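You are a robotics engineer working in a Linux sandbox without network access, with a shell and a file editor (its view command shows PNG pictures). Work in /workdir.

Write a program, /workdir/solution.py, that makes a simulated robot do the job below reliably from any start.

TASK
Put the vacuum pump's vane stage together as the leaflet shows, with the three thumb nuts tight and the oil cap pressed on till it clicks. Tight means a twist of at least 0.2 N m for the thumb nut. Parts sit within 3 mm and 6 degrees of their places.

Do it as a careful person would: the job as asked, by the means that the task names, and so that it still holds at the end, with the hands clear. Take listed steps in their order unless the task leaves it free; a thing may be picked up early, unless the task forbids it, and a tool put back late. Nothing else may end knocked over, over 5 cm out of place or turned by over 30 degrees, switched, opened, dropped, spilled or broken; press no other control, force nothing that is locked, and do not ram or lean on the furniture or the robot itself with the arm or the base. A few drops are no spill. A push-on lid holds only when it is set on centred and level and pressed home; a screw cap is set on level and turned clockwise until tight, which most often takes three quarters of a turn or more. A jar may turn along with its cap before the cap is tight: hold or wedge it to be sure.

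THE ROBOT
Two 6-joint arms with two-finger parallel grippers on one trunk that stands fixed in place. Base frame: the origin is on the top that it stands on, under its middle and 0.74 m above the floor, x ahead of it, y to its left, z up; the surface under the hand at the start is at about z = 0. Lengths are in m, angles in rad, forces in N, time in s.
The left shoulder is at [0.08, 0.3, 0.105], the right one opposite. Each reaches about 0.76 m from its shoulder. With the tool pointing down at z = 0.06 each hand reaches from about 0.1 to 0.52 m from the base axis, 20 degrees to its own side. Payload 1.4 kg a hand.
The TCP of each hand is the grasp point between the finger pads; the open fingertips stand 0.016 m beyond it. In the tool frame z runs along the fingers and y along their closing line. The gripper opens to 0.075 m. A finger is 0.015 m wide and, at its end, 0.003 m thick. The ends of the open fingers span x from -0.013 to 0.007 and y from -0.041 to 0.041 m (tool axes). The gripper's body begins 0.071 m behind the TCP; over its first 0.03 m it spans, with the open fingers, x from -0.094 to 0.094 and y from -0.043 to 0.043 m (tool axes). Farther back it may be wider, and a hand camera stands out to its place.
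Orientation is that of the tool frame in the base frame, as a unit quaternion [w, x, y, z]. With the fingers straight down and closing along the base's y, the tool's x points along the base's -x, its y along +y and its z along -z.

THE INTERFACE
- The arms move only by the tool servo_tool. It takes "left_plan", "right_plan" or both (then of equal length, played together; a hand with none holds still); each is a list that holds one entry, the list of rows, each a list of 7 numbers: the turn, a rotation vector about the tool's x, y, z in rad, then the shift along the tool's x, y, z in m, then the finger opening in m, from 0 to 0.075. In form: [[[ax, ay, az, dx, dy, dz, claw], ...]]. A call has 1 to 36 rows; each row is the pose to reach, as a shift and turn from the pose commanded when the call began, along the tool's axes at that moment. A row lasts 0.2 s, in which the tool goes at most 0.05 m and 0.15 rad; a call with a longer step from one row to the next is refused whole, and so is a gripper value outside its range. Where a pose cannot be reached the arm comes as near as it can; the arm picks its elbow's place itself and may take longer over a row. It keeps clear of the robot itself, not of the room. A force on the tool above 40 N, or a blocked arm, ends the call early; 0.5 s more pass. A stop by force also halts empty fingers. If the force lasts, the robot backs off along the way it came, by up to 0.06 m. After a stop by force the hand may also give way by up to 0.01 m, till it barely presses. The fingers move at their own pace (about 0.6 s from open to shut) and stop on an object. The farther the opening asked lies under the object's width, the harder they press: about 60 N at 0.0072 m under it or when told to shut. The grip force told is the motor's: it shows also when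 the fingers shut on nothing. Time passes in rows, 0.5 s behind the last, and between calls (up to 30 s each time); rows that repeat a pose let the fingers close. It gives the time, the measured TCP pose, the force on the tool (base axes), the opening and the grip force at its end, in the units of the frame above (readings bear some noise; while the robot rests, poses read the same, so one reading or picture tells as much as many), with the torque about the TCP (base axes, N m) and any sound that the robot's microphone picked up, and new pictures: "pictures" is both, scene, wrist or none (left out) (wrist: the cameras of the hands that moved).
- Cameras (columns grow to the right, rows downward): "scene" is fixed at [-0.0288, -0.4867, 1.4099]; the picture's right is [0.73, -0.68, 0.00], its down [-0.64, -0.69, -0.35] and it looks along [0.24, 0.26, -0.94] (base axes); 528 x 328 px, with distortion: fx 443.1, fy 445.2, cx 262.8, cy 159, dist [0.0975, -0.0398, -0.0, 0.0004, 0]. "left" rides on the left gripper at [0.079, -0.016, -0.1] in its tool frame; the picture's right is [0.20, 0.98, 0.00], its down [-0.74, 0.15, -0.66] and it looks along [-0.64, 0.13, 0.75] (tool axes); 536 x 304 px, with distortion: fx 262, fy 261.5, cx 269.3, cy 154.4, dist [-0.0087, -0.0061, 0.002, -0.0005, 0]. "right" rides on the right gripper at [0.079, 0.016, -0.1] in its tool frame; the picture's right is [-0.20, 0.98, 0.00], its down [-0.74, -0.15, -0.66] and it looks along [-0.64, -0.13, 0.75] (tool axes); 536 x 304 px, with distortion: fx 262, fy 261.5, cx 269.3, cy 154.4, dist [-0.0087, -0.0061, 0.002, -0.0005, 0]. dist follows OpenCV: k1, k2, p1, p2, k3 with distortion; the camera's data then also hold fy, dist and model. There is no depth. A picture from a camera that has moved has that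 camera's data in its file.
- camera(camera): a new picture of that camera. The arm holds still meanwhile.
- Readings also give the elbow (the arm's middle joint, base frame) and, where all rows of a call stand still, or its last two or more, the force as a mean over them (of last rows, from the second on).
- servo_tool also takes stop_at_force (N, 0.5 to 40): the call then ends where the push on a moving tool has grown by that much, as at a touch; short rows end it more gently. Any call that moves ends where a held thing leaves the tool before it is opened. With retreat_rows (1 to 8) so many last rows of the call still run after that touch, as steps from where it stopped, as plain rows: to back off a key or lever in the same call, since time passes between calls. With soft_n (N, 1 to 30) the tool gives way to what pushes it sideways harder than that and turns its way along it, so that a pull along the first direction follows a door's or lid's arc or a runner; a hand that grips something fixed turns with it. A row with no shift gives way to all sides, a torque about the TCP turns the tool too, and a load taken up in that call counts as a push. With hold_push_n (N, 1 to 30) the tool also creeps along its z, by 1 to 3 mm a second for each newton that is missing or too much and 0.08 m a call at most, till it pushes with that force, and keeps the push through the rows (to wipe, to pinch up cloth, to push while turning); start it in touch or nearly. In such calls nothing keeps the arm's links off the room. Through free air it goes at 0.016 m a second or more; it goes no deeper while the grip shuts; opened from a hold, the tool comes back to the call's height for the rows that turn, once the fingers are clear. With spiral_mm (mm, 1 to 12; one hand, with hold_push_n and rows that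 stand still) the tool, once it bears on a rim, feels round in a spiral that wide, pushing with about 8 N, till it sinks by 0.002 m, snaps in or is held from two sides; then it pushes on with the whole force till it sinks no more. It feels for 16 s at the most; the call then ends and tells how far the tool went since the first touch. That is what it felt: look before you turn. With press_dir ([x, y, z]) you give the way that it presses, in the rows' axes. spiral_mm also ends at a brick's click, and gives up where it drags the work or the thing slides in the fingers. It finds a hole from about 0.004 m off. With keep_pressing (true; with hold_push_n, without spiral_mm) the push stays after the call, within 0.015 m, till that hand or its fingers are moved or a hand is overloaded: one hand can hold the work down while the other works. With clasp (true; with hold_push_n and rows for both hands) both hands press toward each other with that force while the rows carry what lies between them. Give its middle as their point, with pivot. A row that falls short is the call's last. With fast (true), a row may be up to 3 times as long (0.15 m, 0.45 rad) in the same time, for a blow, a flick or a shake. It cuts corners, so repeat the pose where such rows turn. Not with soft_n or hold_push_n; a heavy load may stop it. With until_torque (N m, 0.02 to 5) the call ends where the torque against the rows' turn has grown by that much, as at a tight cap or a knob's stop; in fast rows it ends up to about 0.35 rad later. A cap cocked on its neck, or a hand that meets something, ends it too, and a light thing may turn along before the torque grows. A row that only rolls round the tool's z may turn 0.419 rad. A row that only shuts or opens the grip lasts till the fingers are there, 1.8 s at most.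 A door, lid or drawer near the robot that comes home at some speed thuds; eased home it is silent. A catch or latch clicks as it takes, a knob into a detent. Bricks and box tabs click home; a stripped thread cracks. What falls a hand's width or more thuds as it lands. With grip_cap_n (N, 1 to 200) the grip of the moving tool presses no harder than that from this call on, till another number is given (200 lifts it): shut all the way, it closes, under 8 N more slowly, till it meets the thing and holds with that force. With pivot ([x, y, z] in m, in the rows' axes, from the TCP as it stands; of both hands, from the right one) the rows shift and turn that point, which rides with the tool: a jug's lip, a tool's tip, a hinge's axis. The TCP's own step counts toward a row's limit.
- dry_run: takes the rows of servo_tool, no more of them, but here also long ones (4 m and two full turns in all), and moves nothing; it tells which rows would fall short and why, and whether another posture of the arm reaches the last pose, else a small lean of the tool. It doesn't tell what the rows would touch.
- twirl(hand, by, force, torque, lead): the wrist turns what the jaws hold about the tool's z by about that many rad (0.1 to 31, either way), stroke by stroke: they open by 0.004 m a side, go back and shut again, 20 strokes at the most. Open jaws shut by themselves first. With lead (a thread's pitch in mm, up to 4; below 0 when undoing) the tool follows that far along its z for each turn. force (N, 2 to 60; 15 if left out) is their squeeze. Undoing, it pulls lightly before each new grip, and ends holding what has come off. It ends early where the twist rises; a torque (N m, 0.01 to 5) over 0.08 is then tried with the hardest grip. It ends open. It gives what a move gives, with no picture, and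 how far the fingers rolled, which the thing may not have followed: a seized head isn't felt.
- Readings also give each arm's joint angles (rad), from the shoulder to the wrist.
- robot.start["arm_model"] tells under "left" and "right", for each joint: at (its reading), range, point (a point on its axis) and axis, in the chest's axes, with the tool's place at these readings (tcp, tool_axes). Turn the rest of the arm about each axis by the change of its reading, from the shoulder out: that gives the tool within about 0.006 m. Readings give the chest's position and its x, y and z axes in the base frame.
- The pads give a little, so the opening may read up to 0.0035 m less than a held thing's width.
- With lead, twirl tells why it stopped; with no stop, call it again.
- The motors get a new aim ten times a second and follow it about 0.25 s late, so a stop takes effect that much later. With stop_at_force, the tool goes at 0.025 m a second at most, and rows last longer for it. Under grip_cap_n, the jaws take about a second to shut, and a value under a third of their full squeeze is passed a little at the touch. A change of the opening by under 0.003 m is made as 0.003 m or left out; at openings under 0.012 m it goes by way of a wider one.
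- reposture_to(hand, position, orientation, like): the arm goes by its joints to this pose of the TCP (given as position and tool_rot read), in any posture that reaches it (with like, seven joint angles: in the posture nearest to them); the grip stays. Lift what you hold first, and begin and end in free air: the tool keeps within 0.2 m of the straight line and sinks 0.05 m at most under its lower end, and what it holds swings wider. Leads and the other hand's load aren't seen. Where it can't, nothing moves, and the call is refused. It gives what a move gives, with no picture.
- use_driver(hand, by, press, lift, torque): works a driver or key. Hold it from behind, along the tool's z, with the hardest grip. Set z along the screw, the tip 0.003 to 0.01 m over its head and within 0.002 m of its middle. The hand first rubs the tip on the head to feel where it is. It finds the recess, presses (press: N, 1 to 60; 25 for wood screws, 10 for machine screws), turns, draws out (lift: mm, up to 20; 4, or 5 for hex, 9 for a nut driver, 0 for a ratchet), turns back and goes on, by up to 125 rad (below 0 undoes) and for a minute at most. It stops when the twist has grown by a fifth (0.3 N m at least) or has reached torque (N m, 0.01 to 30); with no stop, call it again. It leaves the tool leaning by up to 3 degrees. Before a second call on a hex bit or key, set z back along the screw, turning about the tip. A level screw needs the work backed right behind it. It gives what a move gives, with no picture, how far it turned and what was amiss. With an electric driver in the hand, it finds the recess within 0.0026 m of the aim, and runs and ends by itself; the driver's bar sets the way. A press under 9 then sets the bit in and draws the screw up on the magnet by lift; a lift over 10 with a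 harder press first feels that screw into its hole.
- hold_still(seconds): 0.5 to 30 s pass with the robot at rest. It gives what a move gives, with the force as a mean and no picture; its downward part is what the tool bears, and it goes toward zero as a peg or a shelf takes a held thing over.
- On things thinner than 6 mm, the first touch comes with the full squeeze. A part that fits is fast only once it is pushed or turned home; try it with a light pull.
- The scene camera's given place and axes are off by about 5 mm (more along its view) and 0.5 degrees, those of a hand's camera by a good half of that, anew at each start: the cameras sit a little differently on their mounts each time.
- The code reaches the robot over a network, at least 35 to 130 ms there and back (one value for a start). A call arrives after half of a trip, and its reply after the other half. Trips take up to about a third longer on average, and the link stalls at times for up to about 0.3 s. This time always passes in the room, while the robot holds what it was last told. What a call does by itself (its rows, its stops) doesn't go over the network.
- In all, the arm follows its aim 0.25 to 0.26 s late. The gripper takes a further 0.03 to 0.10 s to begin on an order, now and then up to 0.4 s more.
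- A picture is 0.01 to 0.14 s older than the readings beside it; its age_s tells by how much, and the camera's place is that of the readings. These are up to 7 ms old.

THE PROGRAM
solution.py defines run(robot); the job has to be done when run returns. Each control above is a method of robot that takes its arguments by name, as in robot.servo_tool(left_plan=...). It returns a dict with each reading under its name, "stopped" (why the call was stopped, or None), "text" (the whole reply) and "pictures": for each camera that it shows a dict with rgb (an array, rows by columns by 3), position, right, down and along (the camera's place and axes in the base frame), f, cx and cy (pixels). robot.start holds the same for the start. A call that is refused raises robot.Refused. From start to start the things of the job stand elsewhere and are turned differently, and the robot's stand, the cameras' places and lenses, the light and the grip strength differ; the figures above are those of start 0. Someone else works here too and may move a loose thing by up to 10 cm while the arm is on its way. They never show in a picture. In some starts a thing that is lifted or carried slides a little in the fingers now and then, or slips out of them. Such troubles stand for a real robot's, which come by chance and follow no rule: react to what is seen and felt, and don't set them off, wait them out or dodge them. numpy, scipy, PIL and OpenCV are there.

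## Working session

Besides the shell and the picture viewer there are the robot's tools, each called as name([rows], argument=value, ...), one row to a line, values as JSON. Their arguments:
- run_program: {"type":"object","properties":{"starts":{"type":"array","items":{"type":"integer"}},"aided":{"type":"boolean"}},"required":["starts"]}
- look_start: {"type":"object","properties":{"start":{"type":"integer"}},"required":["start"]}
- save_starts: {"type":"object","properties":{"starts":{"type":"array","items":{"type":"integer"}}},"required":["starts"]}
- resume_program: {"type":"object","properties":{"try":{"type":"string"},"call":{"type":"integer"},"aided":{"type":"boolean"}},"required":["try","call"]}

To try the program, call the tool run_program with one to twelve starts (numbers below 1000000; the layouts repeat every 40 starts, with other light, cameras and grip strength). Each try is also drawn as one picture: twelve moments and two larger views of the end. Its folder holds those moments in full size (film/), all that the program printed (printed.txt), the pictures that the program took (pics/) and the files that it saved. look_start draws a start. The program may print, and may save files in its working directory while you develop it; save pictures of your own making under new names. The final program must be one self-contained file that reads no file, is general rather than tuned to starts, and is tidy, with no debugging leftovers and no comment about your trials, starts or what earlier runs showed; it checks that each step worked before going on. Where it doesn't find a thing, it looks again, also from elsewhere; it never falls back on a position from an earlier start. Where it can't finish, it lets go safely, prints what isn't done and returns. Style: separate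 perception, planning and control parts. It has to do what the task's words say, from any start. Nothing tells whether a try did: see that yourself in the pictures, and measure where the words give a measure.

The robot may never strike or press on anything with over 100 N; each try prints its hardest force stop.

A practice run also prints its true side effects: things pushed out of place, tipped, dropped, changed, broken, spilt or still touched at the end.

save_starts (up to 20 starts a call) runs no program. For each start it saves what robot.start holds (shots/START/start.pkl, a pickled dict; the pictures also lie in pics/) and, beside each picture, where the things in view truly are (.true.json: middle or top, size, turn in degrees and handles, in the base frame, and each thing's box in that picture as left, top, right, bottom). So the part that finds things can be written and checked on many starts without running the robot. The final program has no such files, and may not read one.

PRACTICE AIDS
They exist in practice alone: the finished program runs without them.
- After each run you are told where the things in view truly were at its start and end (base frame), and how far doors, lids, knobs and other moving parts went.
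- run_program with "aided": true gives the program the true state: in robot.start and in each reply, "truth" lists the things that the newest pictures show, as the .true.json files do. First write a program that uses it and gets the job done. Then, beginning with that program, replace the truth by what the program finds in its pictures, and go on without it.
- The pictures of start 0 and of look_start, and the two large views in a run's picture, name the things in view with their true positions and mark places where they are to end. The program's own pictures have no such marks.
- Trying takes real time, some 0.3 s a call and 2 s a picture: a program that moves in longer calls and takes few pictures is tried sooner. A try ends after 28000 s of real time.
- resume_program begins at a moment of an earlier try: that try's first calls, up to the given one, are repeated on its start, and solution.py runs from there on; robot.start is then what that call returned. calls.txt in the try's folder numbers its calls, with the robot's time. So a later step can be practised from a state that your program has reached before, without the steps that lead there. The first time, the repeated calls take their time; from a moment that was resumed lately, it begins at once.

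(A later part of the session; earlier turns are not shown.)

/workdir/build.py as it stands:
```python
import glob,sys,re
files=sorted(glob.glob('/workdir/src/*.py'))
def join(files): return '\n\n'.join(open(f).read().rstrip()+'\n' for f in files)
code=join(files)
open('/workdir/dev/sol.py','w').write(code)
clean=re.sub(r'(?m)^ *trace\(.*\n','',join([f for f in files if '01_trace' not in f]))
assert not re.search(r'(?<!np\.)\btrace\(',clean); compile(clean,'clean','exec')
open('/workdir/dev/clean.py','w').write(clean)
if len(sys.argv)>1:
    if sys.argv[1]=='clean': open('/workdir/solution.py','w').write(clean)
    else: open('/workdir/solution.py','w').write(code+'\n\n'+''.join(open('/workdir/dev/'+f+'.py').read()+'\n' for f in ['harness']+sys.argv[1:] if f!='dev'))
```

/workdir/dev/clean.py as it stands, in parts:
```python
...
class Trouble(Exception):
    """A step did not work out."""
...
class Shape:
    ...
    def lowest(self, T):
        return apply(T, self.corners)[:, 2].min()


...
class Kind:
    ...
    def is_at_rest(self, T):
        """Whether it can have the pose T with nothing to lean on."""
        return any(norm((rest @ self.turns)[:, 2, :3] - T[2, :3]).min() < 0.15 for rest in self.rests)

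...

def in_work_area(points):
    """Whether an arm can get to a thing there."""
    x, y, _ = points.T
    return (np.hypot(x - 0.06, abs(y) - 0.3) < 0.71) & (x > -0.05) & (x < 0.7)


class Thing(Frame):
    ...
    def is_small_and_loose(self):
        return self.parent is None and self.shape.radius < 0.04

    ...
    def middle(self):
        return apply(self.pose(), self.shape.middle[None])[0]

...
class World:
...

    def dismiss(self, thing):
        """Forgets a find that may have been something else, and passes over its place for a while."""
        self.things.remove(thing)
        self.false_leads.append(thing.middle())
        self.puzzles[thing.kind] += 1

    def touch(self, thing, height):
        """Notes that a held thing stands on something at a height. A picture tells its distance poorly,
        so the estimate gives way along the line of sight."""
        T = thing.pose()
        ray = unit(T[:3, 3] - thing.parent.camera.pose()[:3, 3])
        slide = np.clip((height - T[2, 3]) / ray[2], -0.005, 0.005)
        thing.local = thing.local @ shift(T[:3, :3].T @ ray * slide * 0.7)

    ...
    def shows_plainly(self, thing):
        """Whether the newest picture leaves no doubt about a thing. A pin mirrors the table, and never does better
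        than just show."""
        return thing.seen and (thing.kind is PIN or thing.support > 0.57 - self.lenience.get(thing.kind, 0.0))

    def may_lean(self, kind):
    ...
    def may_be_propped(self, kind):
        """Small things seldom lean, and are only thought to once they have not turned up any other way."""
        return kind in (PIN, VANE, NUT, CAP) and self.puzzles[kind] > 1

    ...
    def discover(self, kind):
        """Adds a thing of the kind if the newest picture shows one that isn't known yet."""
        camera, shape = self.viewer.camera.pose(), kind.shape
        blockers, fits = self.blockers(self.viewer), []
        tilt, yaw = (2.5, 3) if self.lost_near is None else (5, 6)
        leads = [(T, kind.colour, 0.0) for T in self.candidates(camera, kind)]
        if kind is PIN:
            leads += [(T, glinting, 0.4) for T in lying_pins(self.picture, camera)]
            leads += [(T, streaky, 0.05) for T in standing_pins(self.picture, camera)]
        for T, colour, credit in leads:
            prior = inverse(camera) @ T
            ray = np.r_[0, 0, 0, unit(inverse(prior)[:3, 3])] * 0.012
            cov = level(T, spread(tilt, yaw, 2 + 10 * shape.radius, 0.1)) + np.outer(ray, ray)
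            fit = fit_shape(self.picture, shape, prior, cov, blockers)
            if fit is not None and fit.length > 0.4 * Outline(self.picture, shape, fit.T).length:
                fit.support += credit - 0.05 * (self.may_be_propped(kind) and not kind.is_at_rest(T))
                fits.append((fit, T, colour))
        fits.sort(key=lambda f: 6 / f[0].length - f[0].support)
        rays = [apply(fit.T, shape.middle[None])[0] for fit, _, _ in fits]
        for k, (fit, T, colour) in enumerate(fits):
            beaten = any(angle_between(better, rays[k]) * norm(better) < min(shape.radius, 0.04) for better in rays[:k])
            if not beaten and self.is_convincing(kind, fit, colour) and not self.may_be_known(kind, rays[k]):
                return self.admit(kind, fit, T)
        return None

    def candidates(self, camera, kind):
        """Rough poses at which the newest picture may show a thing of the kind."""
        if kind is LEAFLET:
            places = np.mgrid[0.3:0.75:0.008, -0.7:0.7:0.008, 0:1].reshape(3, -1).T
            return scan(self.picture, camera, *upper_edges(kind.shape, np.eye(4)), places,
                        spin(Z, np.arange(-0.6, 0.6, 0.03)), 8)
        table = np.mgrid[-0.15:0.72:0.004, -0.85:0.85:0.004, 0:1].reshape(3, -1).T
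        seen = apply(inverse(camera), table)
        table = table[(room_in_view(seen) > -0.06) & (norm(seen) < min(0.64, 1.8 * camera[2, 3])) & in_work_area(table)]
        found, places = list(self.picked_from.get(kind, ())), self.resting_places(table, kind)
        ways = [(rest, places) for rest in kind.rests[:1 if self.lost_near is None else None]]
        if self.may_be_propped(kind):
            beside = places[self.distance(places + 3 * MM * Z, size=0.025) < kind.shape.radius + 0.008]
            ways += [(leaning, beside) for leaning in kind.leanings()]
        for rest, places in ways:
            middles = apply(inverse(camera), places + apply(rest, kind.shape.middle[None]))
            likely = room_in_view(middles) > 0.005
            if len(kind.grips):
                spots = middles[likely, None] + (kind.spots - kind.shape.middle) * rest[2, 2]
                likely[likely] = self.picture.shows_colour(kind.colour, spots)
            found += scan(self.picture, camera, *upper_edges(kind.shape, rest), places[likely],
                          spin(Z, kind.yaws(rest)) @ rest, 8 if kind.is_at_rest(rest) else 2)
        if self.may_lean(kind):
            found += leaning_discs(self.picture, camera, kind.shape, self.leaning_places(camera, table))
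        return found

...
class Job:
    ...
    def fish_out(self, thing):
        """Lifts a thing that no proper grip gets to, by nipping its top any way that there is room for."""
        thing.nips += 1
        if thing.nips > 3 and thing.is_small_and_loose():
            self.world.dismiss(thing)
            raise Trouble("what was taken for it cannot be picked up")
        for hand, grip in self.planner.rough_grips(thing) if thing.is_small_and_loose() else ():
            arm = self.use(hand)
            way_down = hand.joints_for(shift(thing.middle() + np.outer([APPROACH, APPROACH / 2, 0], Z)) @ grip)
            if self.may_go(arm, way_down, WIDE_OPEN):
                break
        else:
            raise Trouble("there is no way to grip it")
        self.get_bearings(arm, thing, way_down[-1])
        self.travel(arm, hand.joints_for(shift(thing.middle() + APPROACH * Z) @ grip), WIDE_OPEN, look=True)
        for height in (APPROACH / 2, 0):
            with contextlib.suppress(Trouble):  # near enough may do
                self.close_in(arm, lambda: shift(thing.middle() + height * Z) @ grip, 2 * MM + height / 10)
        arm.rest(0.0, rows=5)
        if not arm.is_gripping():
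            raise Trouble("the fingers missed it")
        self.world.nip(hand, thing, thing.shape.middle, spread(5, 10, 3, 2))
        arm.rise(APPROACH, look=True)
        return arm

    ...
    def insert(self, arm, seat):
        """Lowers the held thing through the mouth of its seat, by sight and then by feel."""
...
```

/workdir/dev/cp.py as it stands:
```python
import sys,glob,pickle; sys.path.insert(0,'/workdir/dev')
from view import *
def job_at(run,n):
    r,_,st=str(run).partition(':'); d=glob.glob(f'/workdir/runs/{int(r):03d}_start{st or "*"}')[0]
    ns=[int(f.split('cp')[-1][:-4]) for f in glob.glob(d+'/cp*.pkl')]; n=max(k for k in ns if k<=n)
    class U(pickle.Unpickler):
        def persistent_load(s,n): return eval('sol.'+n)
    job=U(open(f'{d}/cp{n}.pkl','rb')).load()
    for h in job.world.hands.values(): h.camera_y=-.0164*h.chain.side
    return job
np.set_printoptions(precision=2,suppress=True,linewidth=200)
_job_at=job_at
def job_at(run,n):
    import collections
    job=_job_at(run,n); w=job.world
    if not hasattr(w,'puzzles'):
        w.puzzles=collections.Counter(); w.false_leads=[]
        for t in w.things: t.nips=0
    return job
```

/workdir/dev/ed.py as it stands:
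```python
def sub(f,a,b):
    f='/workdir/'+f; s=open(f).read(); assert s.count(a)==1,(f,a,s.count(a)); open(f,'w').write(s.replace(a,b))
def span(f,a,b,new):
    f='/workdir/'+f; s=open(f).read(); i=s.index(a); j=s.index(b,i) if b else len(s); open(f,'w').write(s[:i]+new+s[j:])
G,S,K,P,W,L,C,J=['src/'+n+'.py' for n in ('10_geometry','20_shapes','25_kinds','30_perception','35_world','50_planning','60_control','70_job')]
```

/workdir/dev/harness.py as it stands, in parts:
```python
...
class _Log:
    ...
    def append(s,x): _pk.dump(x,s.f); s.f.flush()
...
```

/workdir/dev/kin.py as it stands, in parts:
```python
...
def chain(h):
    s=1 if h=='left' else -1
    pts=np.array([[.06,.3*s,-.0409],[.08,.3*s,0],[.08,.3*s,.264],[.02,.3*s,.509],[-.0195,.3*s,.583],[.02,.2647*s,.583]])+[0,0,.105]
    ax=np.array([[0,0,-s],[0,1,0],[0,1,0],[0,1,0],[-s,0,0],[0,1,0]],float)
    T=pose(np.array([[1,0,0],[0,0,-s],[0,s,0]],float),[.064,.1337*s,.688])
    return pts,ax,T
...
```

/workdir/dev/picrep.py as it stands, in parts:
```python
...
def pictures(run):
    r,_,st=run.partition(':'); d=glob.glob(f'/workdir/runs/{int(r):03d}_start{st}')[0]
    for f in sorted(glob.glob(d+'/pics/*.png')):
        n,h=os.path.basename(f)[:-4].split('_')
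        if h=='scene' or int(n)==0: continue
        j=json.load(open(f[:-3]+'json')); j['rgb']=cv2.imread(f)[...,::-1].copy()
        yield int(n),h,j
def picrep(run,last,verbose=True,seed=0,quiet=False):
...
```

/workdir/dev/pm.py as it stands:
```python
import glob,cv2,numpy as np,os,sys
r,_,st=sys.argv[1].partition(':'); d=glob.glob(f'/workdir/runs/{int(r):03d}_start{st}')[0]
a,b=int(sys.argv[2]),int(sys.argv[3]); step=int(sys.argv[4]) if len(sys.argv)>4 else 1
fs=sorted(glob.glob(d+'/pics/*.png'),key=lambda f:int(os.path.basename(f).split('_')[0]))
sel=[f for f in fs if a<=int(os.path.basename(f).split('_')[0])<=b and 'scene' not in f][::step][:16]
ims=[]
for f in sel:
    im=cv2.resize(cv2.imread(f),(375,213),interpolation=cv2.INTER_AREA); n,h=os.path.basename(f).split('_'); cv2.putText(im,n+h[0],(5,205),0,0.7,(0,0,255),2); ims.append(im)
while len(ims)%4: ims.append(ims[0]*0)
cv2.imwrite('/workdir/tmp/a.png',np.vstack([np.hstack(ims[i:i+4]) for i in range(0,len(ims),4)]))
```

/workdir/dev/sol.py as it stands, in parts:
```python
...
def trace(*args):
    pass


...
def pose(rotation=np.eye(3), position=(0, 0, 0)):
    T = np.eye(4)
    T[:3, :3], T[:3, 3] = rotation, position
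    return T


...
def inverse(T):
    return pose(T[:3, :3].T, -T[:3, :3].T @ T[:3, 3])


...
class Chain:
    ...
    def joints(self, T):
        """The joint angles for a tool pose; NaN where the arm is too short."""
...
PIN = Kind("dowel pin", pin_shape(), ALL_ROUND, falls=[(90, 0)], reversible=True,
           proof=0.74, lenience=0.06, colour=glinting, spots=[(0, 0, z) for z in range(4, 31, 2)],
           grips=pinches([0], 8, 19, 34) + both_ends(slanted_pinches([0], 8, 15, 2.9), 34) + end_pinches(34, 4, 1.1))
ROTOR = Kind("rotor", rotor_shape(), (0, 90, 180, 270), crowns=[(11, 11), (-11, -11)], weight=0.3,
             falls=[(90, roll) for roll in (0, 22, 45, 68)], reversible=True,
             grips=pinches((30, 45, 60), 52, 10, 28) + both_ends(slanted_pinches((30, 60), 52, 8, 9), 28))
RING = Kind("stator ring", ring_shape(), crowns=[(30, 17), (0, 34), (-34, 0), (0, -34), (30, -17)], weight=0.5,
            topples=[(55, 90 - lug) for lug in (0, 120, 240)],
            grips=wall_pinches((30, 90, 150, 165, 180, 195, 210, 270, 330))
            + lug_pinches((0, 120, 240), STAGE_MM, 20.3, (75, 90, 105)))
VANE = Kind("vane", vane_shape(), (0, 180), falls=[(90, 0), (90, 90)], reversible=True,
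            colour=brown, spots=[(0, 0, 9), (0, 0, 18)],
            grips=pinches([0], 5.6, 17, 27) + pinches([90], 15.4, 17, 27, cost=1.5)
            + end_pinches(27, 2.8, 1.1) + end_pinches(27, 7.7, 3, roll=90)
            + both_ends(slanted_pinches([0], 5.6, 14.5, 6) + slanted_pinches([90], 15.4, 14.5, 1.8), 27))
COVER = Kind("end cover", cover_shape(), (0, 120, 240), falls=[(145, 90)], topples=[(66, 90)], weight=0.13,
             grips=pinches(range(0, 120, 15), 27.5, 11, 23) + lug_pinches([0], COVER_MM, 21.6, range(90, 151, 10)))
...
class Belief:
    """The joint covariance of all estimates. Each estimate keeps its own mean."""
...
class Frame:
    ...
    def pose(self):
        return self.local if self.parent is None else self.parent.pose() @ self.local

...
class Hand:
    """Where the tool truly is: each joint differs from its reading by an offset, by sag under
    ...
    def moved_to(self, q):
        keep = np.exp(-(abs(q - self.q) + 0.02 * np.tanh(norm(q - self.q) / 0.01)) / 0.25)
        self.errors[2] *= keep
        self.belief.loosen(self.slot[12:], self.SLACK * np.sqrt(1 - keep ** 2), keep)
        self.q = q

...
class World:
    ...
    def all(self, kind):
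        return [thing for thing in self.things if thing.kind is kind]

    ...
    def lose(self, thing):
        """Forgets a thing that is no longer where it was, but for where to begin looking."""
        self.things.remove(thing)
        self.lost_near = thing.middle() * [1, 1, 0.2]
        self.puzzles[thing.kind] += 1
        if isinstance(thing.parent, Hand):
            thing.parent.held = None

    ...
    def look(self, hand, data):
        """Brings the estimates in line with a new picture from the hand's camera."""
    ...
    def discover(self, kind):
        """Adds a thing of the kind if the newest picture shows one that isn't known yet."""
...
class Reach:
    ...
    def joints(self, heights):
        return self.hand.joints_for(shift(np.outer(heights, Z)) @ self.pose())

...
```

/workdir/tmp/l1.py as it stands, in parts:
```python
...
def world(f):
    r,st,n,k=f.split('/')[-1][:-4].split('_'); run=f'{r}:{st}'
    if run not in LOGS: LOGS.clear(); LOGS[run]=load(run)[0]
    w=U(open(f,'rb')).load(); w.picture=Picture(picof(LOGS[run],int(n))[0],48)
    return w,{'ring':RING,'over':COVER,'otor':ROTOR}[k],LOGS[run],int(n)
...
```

View /workdir/tmp/b.png

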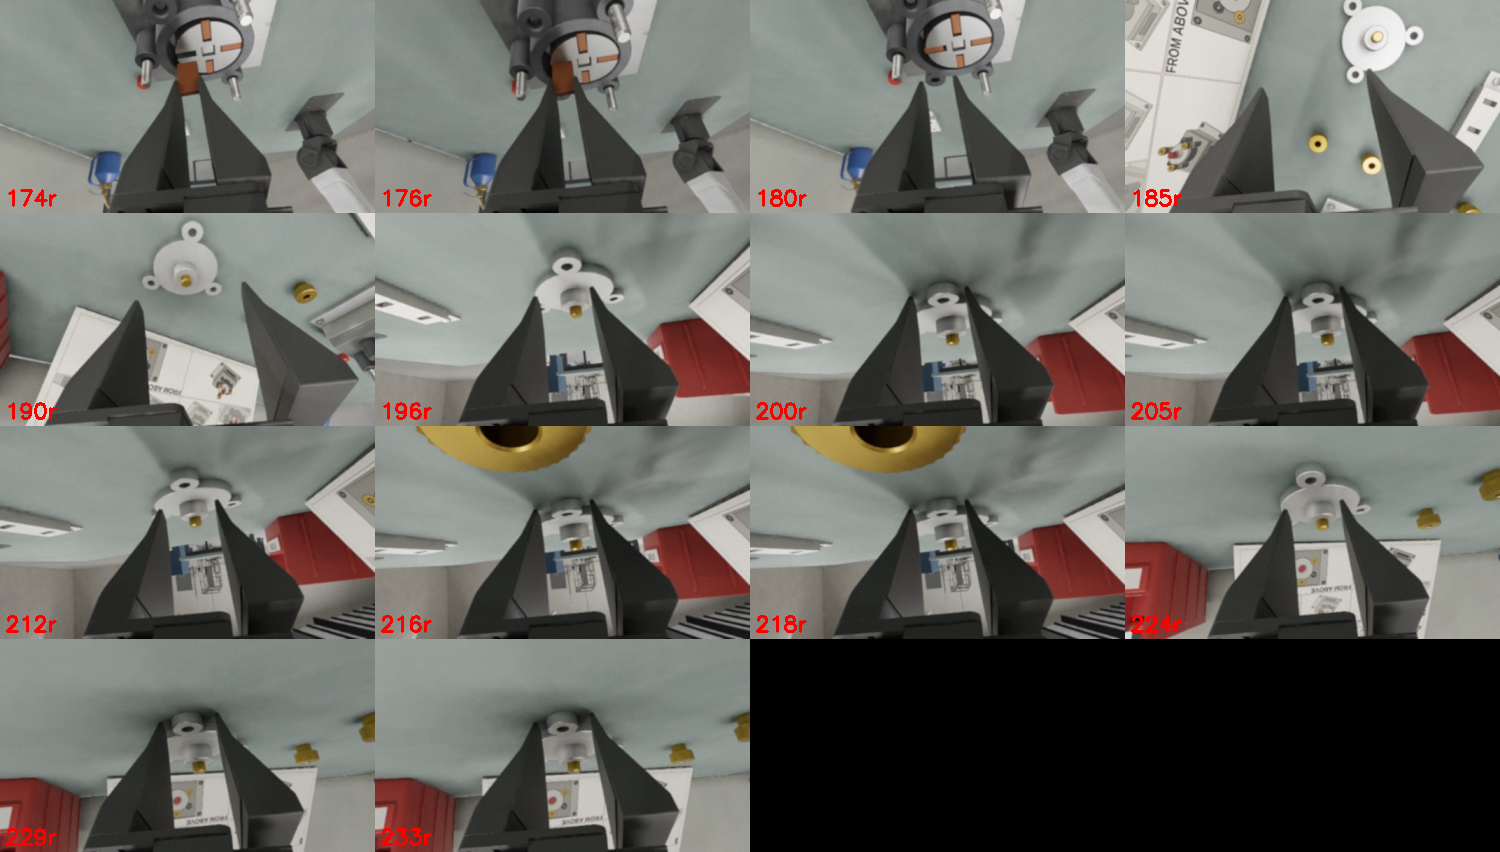

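View /workdir/tmp/a.png

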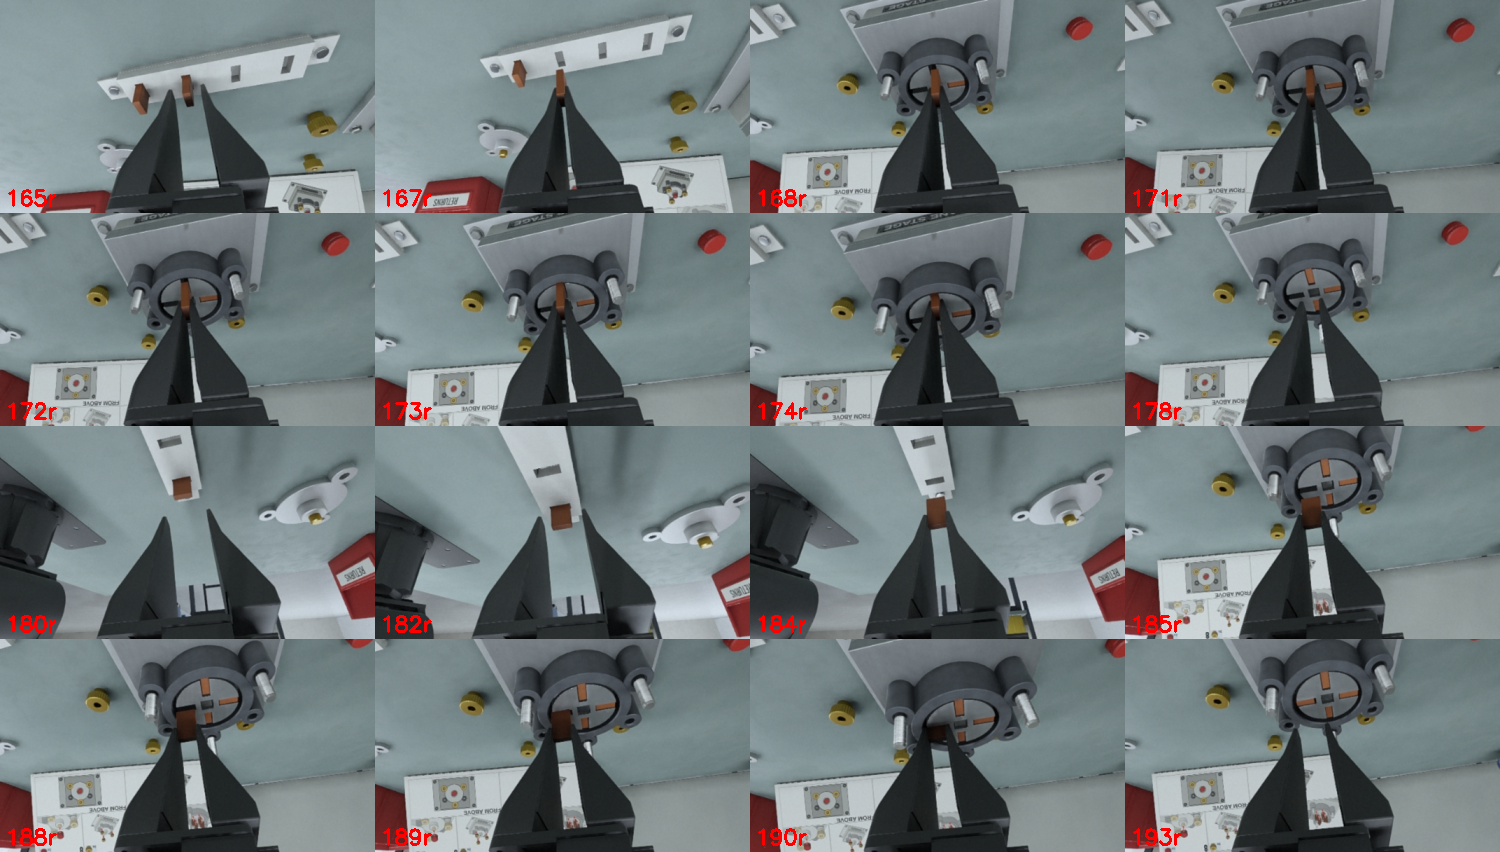

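```bash
cd /workdir && python build.py >/dev/null && python dev/pm.py 83:908 195 226 1 && cat > dev/covrep.py <<'E'
from picrep import *
def covrep(run,a,b,near,seed=0,verbose=False):
    w=picrep(run,40,verbose=False,quiet=True); nominal={h:Hand(Belief(),h).camera.local.copy() for h in w.hands}; N=[0]
    def tr(what,*x):
        if what=='found': print(N[0],what,*x)
    sol.trace=tr
    for k in (RING,ROTOR): w.things.remove(w.all(k)[0])
    for t in w.all(PIN)+w.all(VANE): w.things.remove(t)
    c,=w.all(COVER); w.picked_from[COVER]=[c.pose()] if near else []; w.lose(c)
    for n,h,j in pictures(run):
        if n<a or n>b: continue
        N[0]=n; hand=w.hands[h]
        cam=pose(Rotation.from_matrix(np.c_[j['right'],j['down'],j['along']]).as_matrix(),j['position'])
        hand.moved_to(hand.chain.joints(cam@inverse(nominal[h]))); hand.gap=0.0; hand.finger_looks=9
        w.look(hand,j)
        if not w.all(COVER): w.discover(COVER)
        for c in w.all(COVER): print(n,c.seen,round(c.support,2),(c.pose()[:3,3]*1e3).round(1),c.pose()[:3,2].round(3),'tool z',hand.pose()[:3,2].round(2),(hand.pose()[:3,3]*1e3).round())
    return w
if __name__=='__main__': covrep(sys.argv[1],int(sys.argv[2]),int(sys.argv[3]),int(sys.argv[4]))
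E
cd dev; timeout 250 python covrep.py 83:851 185 205 0 & timeout 250 python covrep.py 83:908 204 215 1 > ../tmp/o908.txt; wait; cat ../tmp/o908.txt
```

```text
all found at 24
185 found end cover 0.81 898 [ 418.7 -372.4   14.9] [0.01 0.02 1.  ] -36
185 True 0.81 [ 410.6 -366.9   -0.7] [0.01 0.02 1.  ] tool z [ 0.25 -0.43 -0.87] [ 450. -297.  133.]
189 True 0.8 [ 410.5 -366.9   -0.3] [-0.    0.01  1.  ] tool z [ 0.24 -0.43 -0.87] [ 448. -297.  129.]
190 True 0.66 [ 410.8 -366.     1.5] [-0.01  0.    1.  ] tool z [ 0.13  0.12 -0.98] [ 374. -388.  112.]
193 True 0.9 [ 411.3 -364.4    1.6] [-0.01  0.    1.  ] tool z [ 0.09 -0.32 -0.94] [ 403. -342.  116.]
196 True 0.53 [ 411.8 -364.5    1.6] [-0.01  0.    1.  ] tool z [-0.05 -0.49 -0.87] [ 412. -314.   46.]
198 False 0.36 [ 411.8 -364.5    1.7] [-0.01  0.    1.  ] tool z [-0.05 -0.5  -0.86] [ 414. -314.   19.]
200 False 0.36 [ 411.8 -364.5    1.7] [-0.01  0.    1.  ] tool z [-0.05 -0.5  -0.86] [ 414. -314.   19.]
203 False 0.37 [ 411.8 -364.5    1.7] [-0.01  0.    1.  ] tool z [-0.05 -0.5  -0.86] [ 414. -314.   19.]
205 False 0.36 [ 411.8 -364.5    1.7] [-0.01  0.    1.  ] tool z [-0.05 -0.5  -0.86] [ 414. -315.   19.]
all found at 34
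204 found end cover 0.88 662 [ 355.6 -372.9   -8.2] [-0.03  0.02 -1.  ] -65
204 True 0.88 [ 365.7 -371.1    7. ] [-0.03  0.02 -1.  ] tool z [ 0.04 -0.16 -0.99] [ 366. -364.  137.]
206 True 0.87 [ 365.7 -370.9    7.8] [-0.01 -0.   -1.  ] tool z [ 0.01  0.01 -1.  ] [ 373. -362.  112.]
209 True 0.9 [ 366.4 -369.4    6.1] [-0.01  0.   -1.  ] tool z [ 0.05  0.18 -0.98] [ 375. -381.  107.]
212 True 0.9 [ 366.5 -369.5    6.2] [-0.01  0.   -1.  ] tool z [ 0.05  0.18 -0.98] [ 374. -380.  109.]
215 True 0.9 [ 366.6 -369.6    6.4] [-0.01  0.   -1.  ] tool z [ 0.05  0.18 -0.98] [ 374. -380.  107.]
```

View /workdir/tmp/a.png

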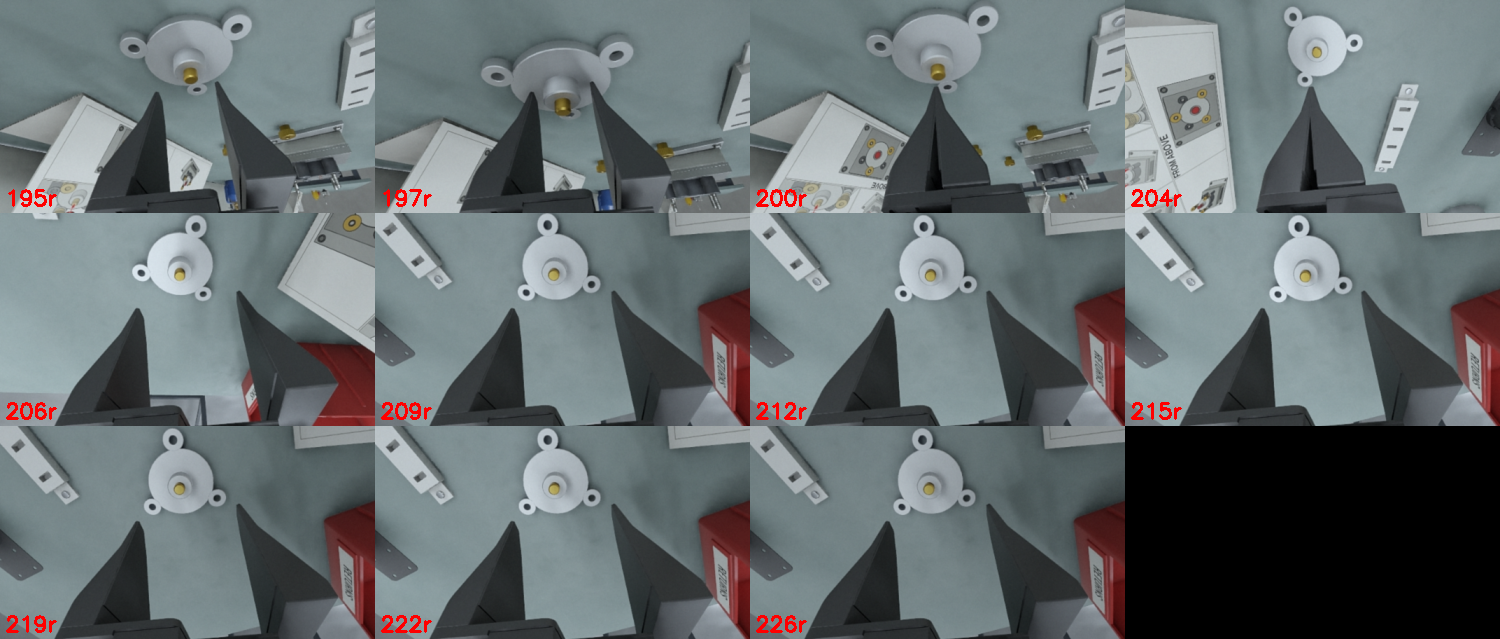

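```bash
cd /workdir && cat > tmp/e4.py <<'E'
import sys; sys.path.insert(0,'/workdir/dev')
from ed import *
sub(W,'''                fit.support += credit - 0.05 * (self.may_be_propped(kind) and not kind.is_at_rest(T))
''','''                fit.support += credit - self.oddity(kind, T, camera @ fit.T)
''')
sub(W,'''    def candidates(self, camera, kind):''','''    def oddity(self, kind, rough, fitted):
        """What counts against a pose of a lost thing: that it would have to lean, or that it sinks into the table,
        as the cover does if it is taken for upside down."""
        leans = self.may_be_propped(kind) and not kind.is_at_rest(rough)
        sinks = 0.0 if self.lost_near is None else max(-kind.shape.lowest(fitted) - SINKING, 0.0)
        return 0.05 * leans + 20 * sinks

    def candidates(self, camera, kind):''')
sub(W,'''        return thing.seen and (thing.kind is PIN or thing.support > 0.57 - self.lenience.get(thing.kind, 0.0))
''','''        return (thing.seen and thing.shape.lowest(thing.pose()) > -SINKING
                and (thing.kind is PIN or thing.support > 0.57 - self.lenience.get(thing.kind, 0.0)))
''')
sub(W,'''def in_work_area(points):''','''SINKING = 0.013  # how far a thing may seem to be sunk into the table


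def in_work_area(points):''')
sub(J,'''        if thing.nips > 3 and thing.is_small_and_loose():
            trace("false lead", thing.name)
            self.world.dismiss(thing)
            raise Trouble("what was taken for it cannot be picked up")
''','''        if thing.nips > (3 if thing.is_small_and_loose() else 1):
            trace("false lead", thing.name)
            self.world.dismiss(thing)
            raise Trouble("it cannot be picked up, and may have been misread")
''')
span(W,'    def dismiss(','    def touch(','''    def dismiss(self, thing):
        """Forgets a find that may be wrong. A big thing is sought afresh where it is. A small one may have been
        something else, and its place is passed over for a while."""
        if thing.is_small_and_loose():
            self.things.remove(thing)
            self.false_leads.append(thing.middle())
            self.puzzles[thing.kind] += 1
        else:
            self.lose(thing)

''')
E
python tmp/e4.py && python build.py >/dev/null && awk 'length>120' dev/clean.py; grep -n -B6 -A4 "^SINKING" dev/clean.py; grep -n -A4 "def lowest" src/20_shapes.py
cat > tmp/t5.py <<'E'
import sys; sys.path.insert(0,'/workdir/dev')
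from picrep import *
import copy
run,ns=sys.argv[1],[int(a) for a in sys.argv[2:]]
w=picrep(run,40,verbose=False,quiet=True); nominal={h:Hand(Belief(),h).camera.local.copy() for h in w.hands}; sol.trace=lambda *a:None
for k in (RING,ROTOR): w.things.remove(w.all(k)[0])
for t in w.all(PIN)+w.all(VANE): w.things.remove(t)
c,=w.all(COVER); w.lose(c); new=w.oddity
for n,h,j in pictures(run):
    if n not in ns: continue
    hand=w.hands[h]; cam=pose(Rotation.from_matrix(np.c_[j['right'],j['down'],j['along']]).as_matrix(),j['position'])
    hand.moved_to(hand.chain.joints(cam@inverse(nominal[h]))); hand.gap=0.0; hand.finger_looks=9; w.look(hand,j)
    for lab,f in (('old',lambda *a:0.0),('new',new)):
        w.oddity=f; keep=w.admit; out=[]
        w.admit=lambda kind,fit,T: out.append((round(fit.support,2),(hand.camera.pose()@fit.T)[:3,2].round(2),round(kind.shape.lowest(hand.camera.pose()@fit.T)*1e3)))
        w.discover(COVER); w.admit=keep; print(run,n,lab,out)
E
timeout 400 python tmp/t5.py 83:851 183 185 189 190 193 > tmp/o851.txt & timeout 400 python tmp/t5.py 83:908 204 206 209 212; wait; cat tmp/o851.txt
```

```text
1077-        foot = along.max() * (1 - length / camera[2, 3]) - 4 * MM
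1078-        if max(sides) > 0.02 and 0.004 < np.ptp(across) < 0.012 and abs(along.min() - foot + 4 * MM) < 0.005:
1079-            found.append(shift(*(camera[:2, 3] + foot * way), 0))
1080-    return found
1081-
1082-
1083:SINKING = 0.013  # how far a thing may seem to be sunk into the table
1084-
1085-
1086-def in_work_area(points):
1087-    """Whether an arm can get to a thing there."""
127:    def lowest(self, T):
128-        return apply(T, self.corners)[:, 2].min()
129-
130-
131-def on_bolt_circle(*degrees):
all found at 34
83:908 204 old [(np.float64(0.88), array([-0.04,  0.02, -1.  ]), -26)]
83:908 204 new [(np.float64(0.83), array([ 0.01, -0.02,  1.  ]), -5)]
83:908 206 old [(np.float64(0.81), array([0.02, 0.  , 1.  ]), -3)]
83:908 206 new [(np.float64(0.81), array([0.02, 0.  , 1.  ]), -3)]
83:908 209 old [(np.float64(0.85), array([0.01, 0.  , 1.  ]), -2)]
83:908 209 new [(np.float64(0.85), array([0.01, 0.  , 1.  ]), -2)]
83:908 212 old [(np.float64(0.84), array([0., 0., 1.]), -2)]
83:908 212 new [(np.float64(0.84), array([0., 0., 1.]), -2)]
all found at 24
83:851 183 old [(np.float64(0.72), array([0.01, 0.01, 1.  ]), -1)]
83:851 183 new [(np.float64(0.72), array([0.01, 0.01, 1.  ]), -1)]
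83:851 185 old [(np.float64(0.84), array([ 0.01, -0.03, -1.  ]), -24)]
83:851 185 new [(np.float64(0.81), array([0.01, 0.02, 1.  ]), -3)]
83:851 189 old [(np.float64(0.86), array([ 0.01, -0.02, -1.  ]), -24)]
83:851 189 new [(np.float64(0.81), array([-0.  ,  0.01,  1.  ]), -2)]
83:851 190 old [(np.float64(0.66), array([-0.01, -0.  ,  1.  ]), 0)]
83:851 190 new [(np.float64(0.66), array([-0.01, -0.  ,  1.  ]), 0)]
83:851 193 old [(np.float64(0.91), array([-0.01, -0.  ,  1.  ]), 0)]
83:851 193 new [(np.float64(0.91), array([-0.01, -0.  ,  1.  ]), 0)]
```

```bash
cd /workdir && mkdir -p src_bak20 && cp src/*.py src_bak20/ && sed -e "s|^for _k in _rng.choice.*|DROPS={'end cover':(1,),['rotor','stator ring','vane'][int(_rng.integers(3))]:(1,)}|" dev/drop2.py > dev/drop3.py && echo "def run(robot): dev_run(robot,stop=lambda job,seat: len(job.log)>=9)" >> dev/drop3.py && python build.py full drop3
```

```text
(no output)
```

run_program(starts=[851,908,921,926,932,937], aided=true)

```text
start 851: the program ran to its end; ended at 635 s after 262 calls; force stops 0; side effects: none; picture: runs/084_start851/film.png
truly, at the start (base frame, m): dowel pin middle [0.38, 0.282, 0.021], turned -90.0 degrees; dowel pin middle [0.38, 0.238, 0.021], turned -90.0 degrees; slotted rotor middle [0.118, -0.075, 0.014], turned 54.0 degrees; stator ring middle [0.575, 0.264, 0.014], turned 58.0 degrees; vane middle [0.23, -0.233, 0.018], turned 0.0 degrees; vane middle [0.23, -0.271, 0.018], turned 0.0 degrees; vane middle [0.23, -0.309, 0.018], turned 0.0 degrees; end cover middle [0.443, -0.343, 0.016], turned 112.0 degrees; thumb nut middle [0.331, -0.219, 0.011], turned 86.0 degrees; thumb nut middle [0.409, -0.222, 0.011], turned 79.0 degrees; leaflet middle [0.629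, -0.264, 0.133], turned -92.0 degrees; oil can middle [0.66, 0.45, 0.093], turned -75.0 degrees; parts bin middle [0.62, -0.63, 0.063], turned -92.0 degrees
truly, at the end (base frame, m): dowel pin middle [0.323, -0.009, 0.057], turned 120.0 degrees; stator ring middle [0.309, -0.05, 0.066], turned -90.0 degrees; end cover middle [0.309, -0.05, 0.096], turned -90.0 degrees; thumb nut middle [0.331, -0.219, 0.011], turned 86.0 degrees; thumb nut middle [0.409, -0.222, 0.011], turned 79.0 degrees; thumb nut middle [0.176, -0.199, 0.011], turned 89.0 degrees; oil cap middle [0.398, 0.061, 0.008], turned -42.0 degrees
stator ring: it slipped out of the fingers
end cover: it slipped out of the fingers
end cover: it is not where it seemed to be
end cover: it is not where it seemed to be
end cover: it slipped out of the fingers
Not done: 3 x thumb nut, 1 x oil cap.

start 908: the program ran to its end; ended at 629 s after 268 calls; force stops 0; side effects: none; picture: runs/084_start908/film.png
truly, at the start (base frame, m): dowel pin middle [0.38, 0.332, 0.021], turned -90.0 degrees; dowel pin middle [0.38, 0.288, 0.021], turned -90.0 degrees; slotted rotor middle [0.512, 0.276, 0.014], turned -34.0 degrees; stator ring middle [0.18, -0.099, 0.014], turned 29.0 degrees; vane middle [0.23, -0.183, 0.018], turned 0.0 degrees; vane middle [0.23, -0.221, 0.018], turned 0.0 degrees; vane middle [0.23, -0.259, 0.018], turned 0.0 degrees; vane middle [0.23, -0.297, 0.018], turned 0.0 degrees; end cover middle [0.358, -0.38, 0.016], turned 97.0 degrees; thumb nut middle [0.325, -0.13, 0.011], turned -157.0 degrees; thumb nut middle [0.448, -0.102, 0.011], turned 15.0 degrees; oil cap middle [0.308, 0.166, 0.008], turned 147.0 degrees; leaflet middle [0.615, -0.206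, 0.133], turned -97.0 degrees; oil can middle [0.66, 0.5, 0.093], turned -75.0 degrees; parts bin middle [0.62, -0.58, 0.063], turned -92.0 degrees
truly, at the end (base frame, m): dowel pin middle [0.324, 0.041, 0.057], turned -76.0 degrees; slotted rotor middle [0.297, 0.0, 0.066], turned 179.0 degrees; stator ring middle [0.309, 0.0, 0.066], turned -90.0 degrees; vane middle [0.279, 0.0, 0.066], turned -1.0 degrees; vane middle [0.297, -0.018, 0.066], turned 89.0 degrees; vane middle [0.315, 0.0, 0.066], turned 0.0 degrees; vane middle [0.297, 0.018, 0.066], turned 90.0 degrees; end cover middle [0.296, -0.008, 0.096], turned 150.0 degrees; thumb nut middle [0.325, -0.13, 0.011], turned -157.0 degrees; thumb nut middle [0.415, 0.056, 0.011], turned -158.0 degrees; thumb nut middle [0.448, -0.102, 0.011], turned 15.0 degrees; oil cap middle [0.308, 0.166, 0.008], turned 147.0 degrees
rotor: it slipped out of the fingers
rotor: no grip on it is left to try
rotor: it is not where it seemed to be
stator ring: it slipped out of the fingers
end cover: it slipped out of the fingers
Not done: 3 x thumb nut, 1 x oil cap.

start 921: the program ran to its end; ended at 1507 s after 373 calls; force stops 0; side effects: none; picture: runs/084_start921/film.png
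truly, at the start (base frame, m): dowel pin middle [0.38, 0.132, 0.021], turned -90.0 degrees; slotted rotor middle [0.568, -0.001, 0.014], turned -143.0 degrees; stator ring middle [0.266, 0.148, 0.014], turned -156.0 degrees; vane middle [0.23, -0.383, 0.018], turned 0.0 degrees; vane middle [0.23, -0.421, 0.018], turned 0.0 degrees; vane middle [0.23, -0.459, 0.018], turned 0.0 degrees; vane middle [0.23, -0.497, 0.018], turned 0.0 degrees; end cover middle [0.342, -0.426, 0.016], turned 174.0 degrees; thumb nut middle [0.092, -0.459, 0.011], turned 121.0 degrees; thumb nut middle [0.192, -0.133, 0.011], turned -104.0 degrees; thumb nut middle [0.36, -0.008, 0.011], turned 19.0 degrees; oil cap middle [0.297, -0.055, 0.008], turned 24.0 degrees; oil can middle [0.66, 0.3, 0.093], turned -75.0 degrees
truly, at the end (base frame, m): slotted rotor middle [0.297, -0.2, 0.066], turned -177.0 degrees; stator ring middle [0.266, 0.148, 0.014], turned -156.0 degrees; vane middle [0.23, -0.383, 0.018], turned 0.0 degrees; vane middle [0.23, -0.421, 0.018], turned 0.0 degrees; end cover middle [0.342, -0.426, 0.016], turned 174.0 degrees; thumb nut middle [0.192, -0.133, 0.011], turned -104.0 degrees; thumb nut middle [0.36, -0.008, 0.011], turned 19.0 degrees; oil cap middle [0.297, -0.055, 0.008], turned 24.0 degrees; leaflet middle [0.58, -0.357, 0.133], turned -101.0 degrees
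rotor: it slipped out of the fingers
ile "solution.py", line 2321, in search
    raise Impasse("found no " + ", no ".join(kind.name for kind in kinds))
<run_path>.Impasse: found no rotor

Not done: 1 x rotor, 1 x stator ring, 4 x vane, 1 x end cover, 3 x thumb nut, 1 x oil cap.

start 926: the program ran to its end; ended at 538 s after 212 calls; force stops 0; side effects: none; picture: runs/084_start926/film.png
truly, at the start (base frame, m): dowel pin middle [0.38, 0.332, 0.021], turned -90.0 degrees; dowel pin middle [0.38, 0.288, 0.021], turned -90.0 degrees; slotted rotor middle [0.263, 0.456, 0.014], turned 41.0 degrees; stator ring middle [0.258, 0.258, 0.014], turned 65.0 degrees; vane middle [0.23, -0.183, 0.018], turned 0.0 degrees; vane middle [0.23, -0.221, 0.018], turned 0.0 degrees; end cover middle [0.37, -0.274, 0.016], turned 170.0 degrees; thumb nut middle [0.337, -0.135, 0.011], turned -29.0 degrees; thumb nut middle [0.116, -0.095, 0.011], turned 81.0 degrees; thumb nut middle [0.331, -0.39, 0.011], turned -6.0 degrees; oil cap middle [0.431, 0.019, 0.008], turned 156.0 degrees; leaflet middle [0.59, -0.207, 0.133], turned -89.0 degrees; oil can middle [0.66, 0.5, 0.093], turned -75.0 degrees; parts bin middle [0.62, -0.58, 0.063], turned -92.0 degrees
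truly, at the end (base frame, m): dowel pin middle [0.324, 0.041, 0.057], turned 28.0 degrees; slotted rotor middle [0.297, 0.0, 0.066], turned -180.0 degrees; stator ring middle [0.309, 0.0, 0.066], turned -90.0 degrees; vane middle [0.297, -0.02, 0.066], turned 88.0 degrees; vane middle [0.315, 0.0, 0.066], turned -1.0 degrees; vane middle [0.297, 0.019, 0.066], turned 91.0 degrees; vane middle [0.279, 0.0, 0.066], turned -180.0 degrees; end cover middle [0.309, 0.0, 0.096], turned -90.0 degrees; thumb nut middle [0.276, -0.102, 0.013], turned -89.0 degrees; thumb nut middle [0.116, -0.095, 0.011], turned 81.0 degrees; thumb nut middle [0.331, -0.39, 0.011], turned -6.0 degrees; oil cap middle [0.431, 0.019, 0.008], turned 156.0 degrees
rotor: it slipped out of the fingers
stator ring: it slipped out of the fingers
end cover: it slipped out of the fingers
Not done: 3 x thumb nut, 1 x oil cap.

start 932: the program ran to its end; ended at 517 s after 225 calls; force stops 0; side effects: none; picture: runs/084_start932/film.png
truly, at the start (base frame, m): dowel pin middle [0.38, 0.632, 0.021], turned -90.0 degrees; dowel pin middle [0.38, 0.588, 0.021], turned -90.0 degrees; slotted rotor middle [0.301, 0.463, 0.014], turned 69.0 degrees; stator ring middle [0.424, 0.246, 0.014], turned -77.0 degrees; end cover middle [0.339, -0.1, 0.016], turned -148.0 degrees; thumb nut middle [0.294, 0.162, 0.011], turned -83.0 degrees; thumb nut middle [0.165, 0.383, 0.011], turned -115.0 degrees; thumb nut middle [0.103, 0.04, 0.011], turned -172.0 degrees; oil cap middle [0.067, 0.506, 0.008], turned -96.0 degrees; parts bin middle [0.62, -0.28, 0.063], turned -92.0 degrees; leaflet middle [0.625, 0.073, 0.133], turned -90.0 degrees
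truly, at the end (base frame, m): dowel pin middle [0.323, 0.259, 0.057], turned -105.0 degrees; stator ring middle [0.309, 0.3, 0.066], turned -90.0 degrees; end cover middle [0.309, 0.3, 0.096], turned -90.0 degrees; thumb nut middle [0.294, 0.162, 0.011], turned -83.0 degrees; thumb nut middle [0.165, 0.383, 0.011], turned -115.0 degrees; thumb nut middle [0.103, 0.04, 0.011], turned -172.0 degrees
vane: it slipped out of the fingers
end cover: it slipped out of the fingers
Not done: 3 x thumb nut, 1 x oil cap.

start 937: the program ran to its end; ended at 1103 s after 399 calls; force stops 0; side effects: none; picture: runs/084_start937/film.png
truly, at the start (base frame, m): dowel pin middle [0.38, 0.232, 0.021], turned -90.0 degrees; dowel pin middle [0.38, 0.188, 0.021], turned -90.0 degrees; slotted rotor middle [0.291, 0.284, 0.014], turned 27.0 degrees; stator ring middle [0.252, 0.097, 0.014], turned -86.0 degrees; end cover middle [0.338, -0.535, 0.016], turned 130.0 degrees; thumb nut middle [0.41, 0.003, 0.011], turned -79.0 degrees; thumb nut middle [0.415, -0.114, 0.011], turned -138.0 degrees; thumb nut middle [0.425, -0.046, 0.011], turned 113.0 degrees; oil cap middle [0.13, -0.087, 0.008], turned 132.0 degrees; leaflet middle [0.571, -0.259, 0.133], turned -91.0 degrees; oil can middle [0.66, 0.4, 0.093], turned -75.0 degrees
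truly, at the end (base frame, m): dowel pin middle [0.323, -0.059, 0.057], turned -61.0 degrees; dowel pin middle [0.323, -0.141, 0.057], turned -31.0 degrees; slotted rotor middle [0.297, -0.1, 0.066], turned -90.0 degrees; stator ring middle [0.309, -0.1, 0.066], turned -90.0 degrees; vane middle [0.319, -0.1, 0.066], turned -2.0 degrees; vane middle [0.297, -0.08, 0.066], turned 90.0 degrees; vane middle [0.297, -0.118, 0.066], turned 90.0 degrees; vane middle [0.463, -0.158, 0.003], turned -162.0 degrees; end cover middle [0.338, -0.535, 0.016], turned 130.0 degrees; thumb nut middle [0.41, 0.003, 0.011], turned -79.0 degrees; thumb nut middle [0.415, -0.114, 0.011], turned -138.0 degrees; thumb nut middle [0.425, -0.046, 0.011], turned 113.0 degrees; oil cap middle [0.13, -0.087, 0.008], turned 132.0 degrees; leaflet middle [0.571, -0.259, 0.133], turned -91.0 degrees
vane: it slipped out of the fingers
vane: the fingers missed it
vane: it is not where it seemed to be
vane: there is no way to grip it
vane: there is no way to grip it
vane: there is no way to grip it
vane: it cannot be picked up, and may have been misread
vane: the fingers missed it
vane: it is not where it seemed to be
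vane: there is no way to grip it
vane: there is no way to grip it
vane: there is no way to grip it
vane: it cannot be picked up, and may have been misread
vane: the fingers missed it
vane: it is not where it seemed to be
vane: the fingers missed it
vane: no grip on it is left to try
~^^^^^^^^^^^^^^^^^^^^^^^^^^^^
  File "solution.py", line 2152, in persist
    raise Impasse(f"{name}: giving up")
<run_path>.Impasse: vane: giving up

Not done: 1 x vane, 1 x end cover, 3 x thumb nut, 1 x oil cap.
```

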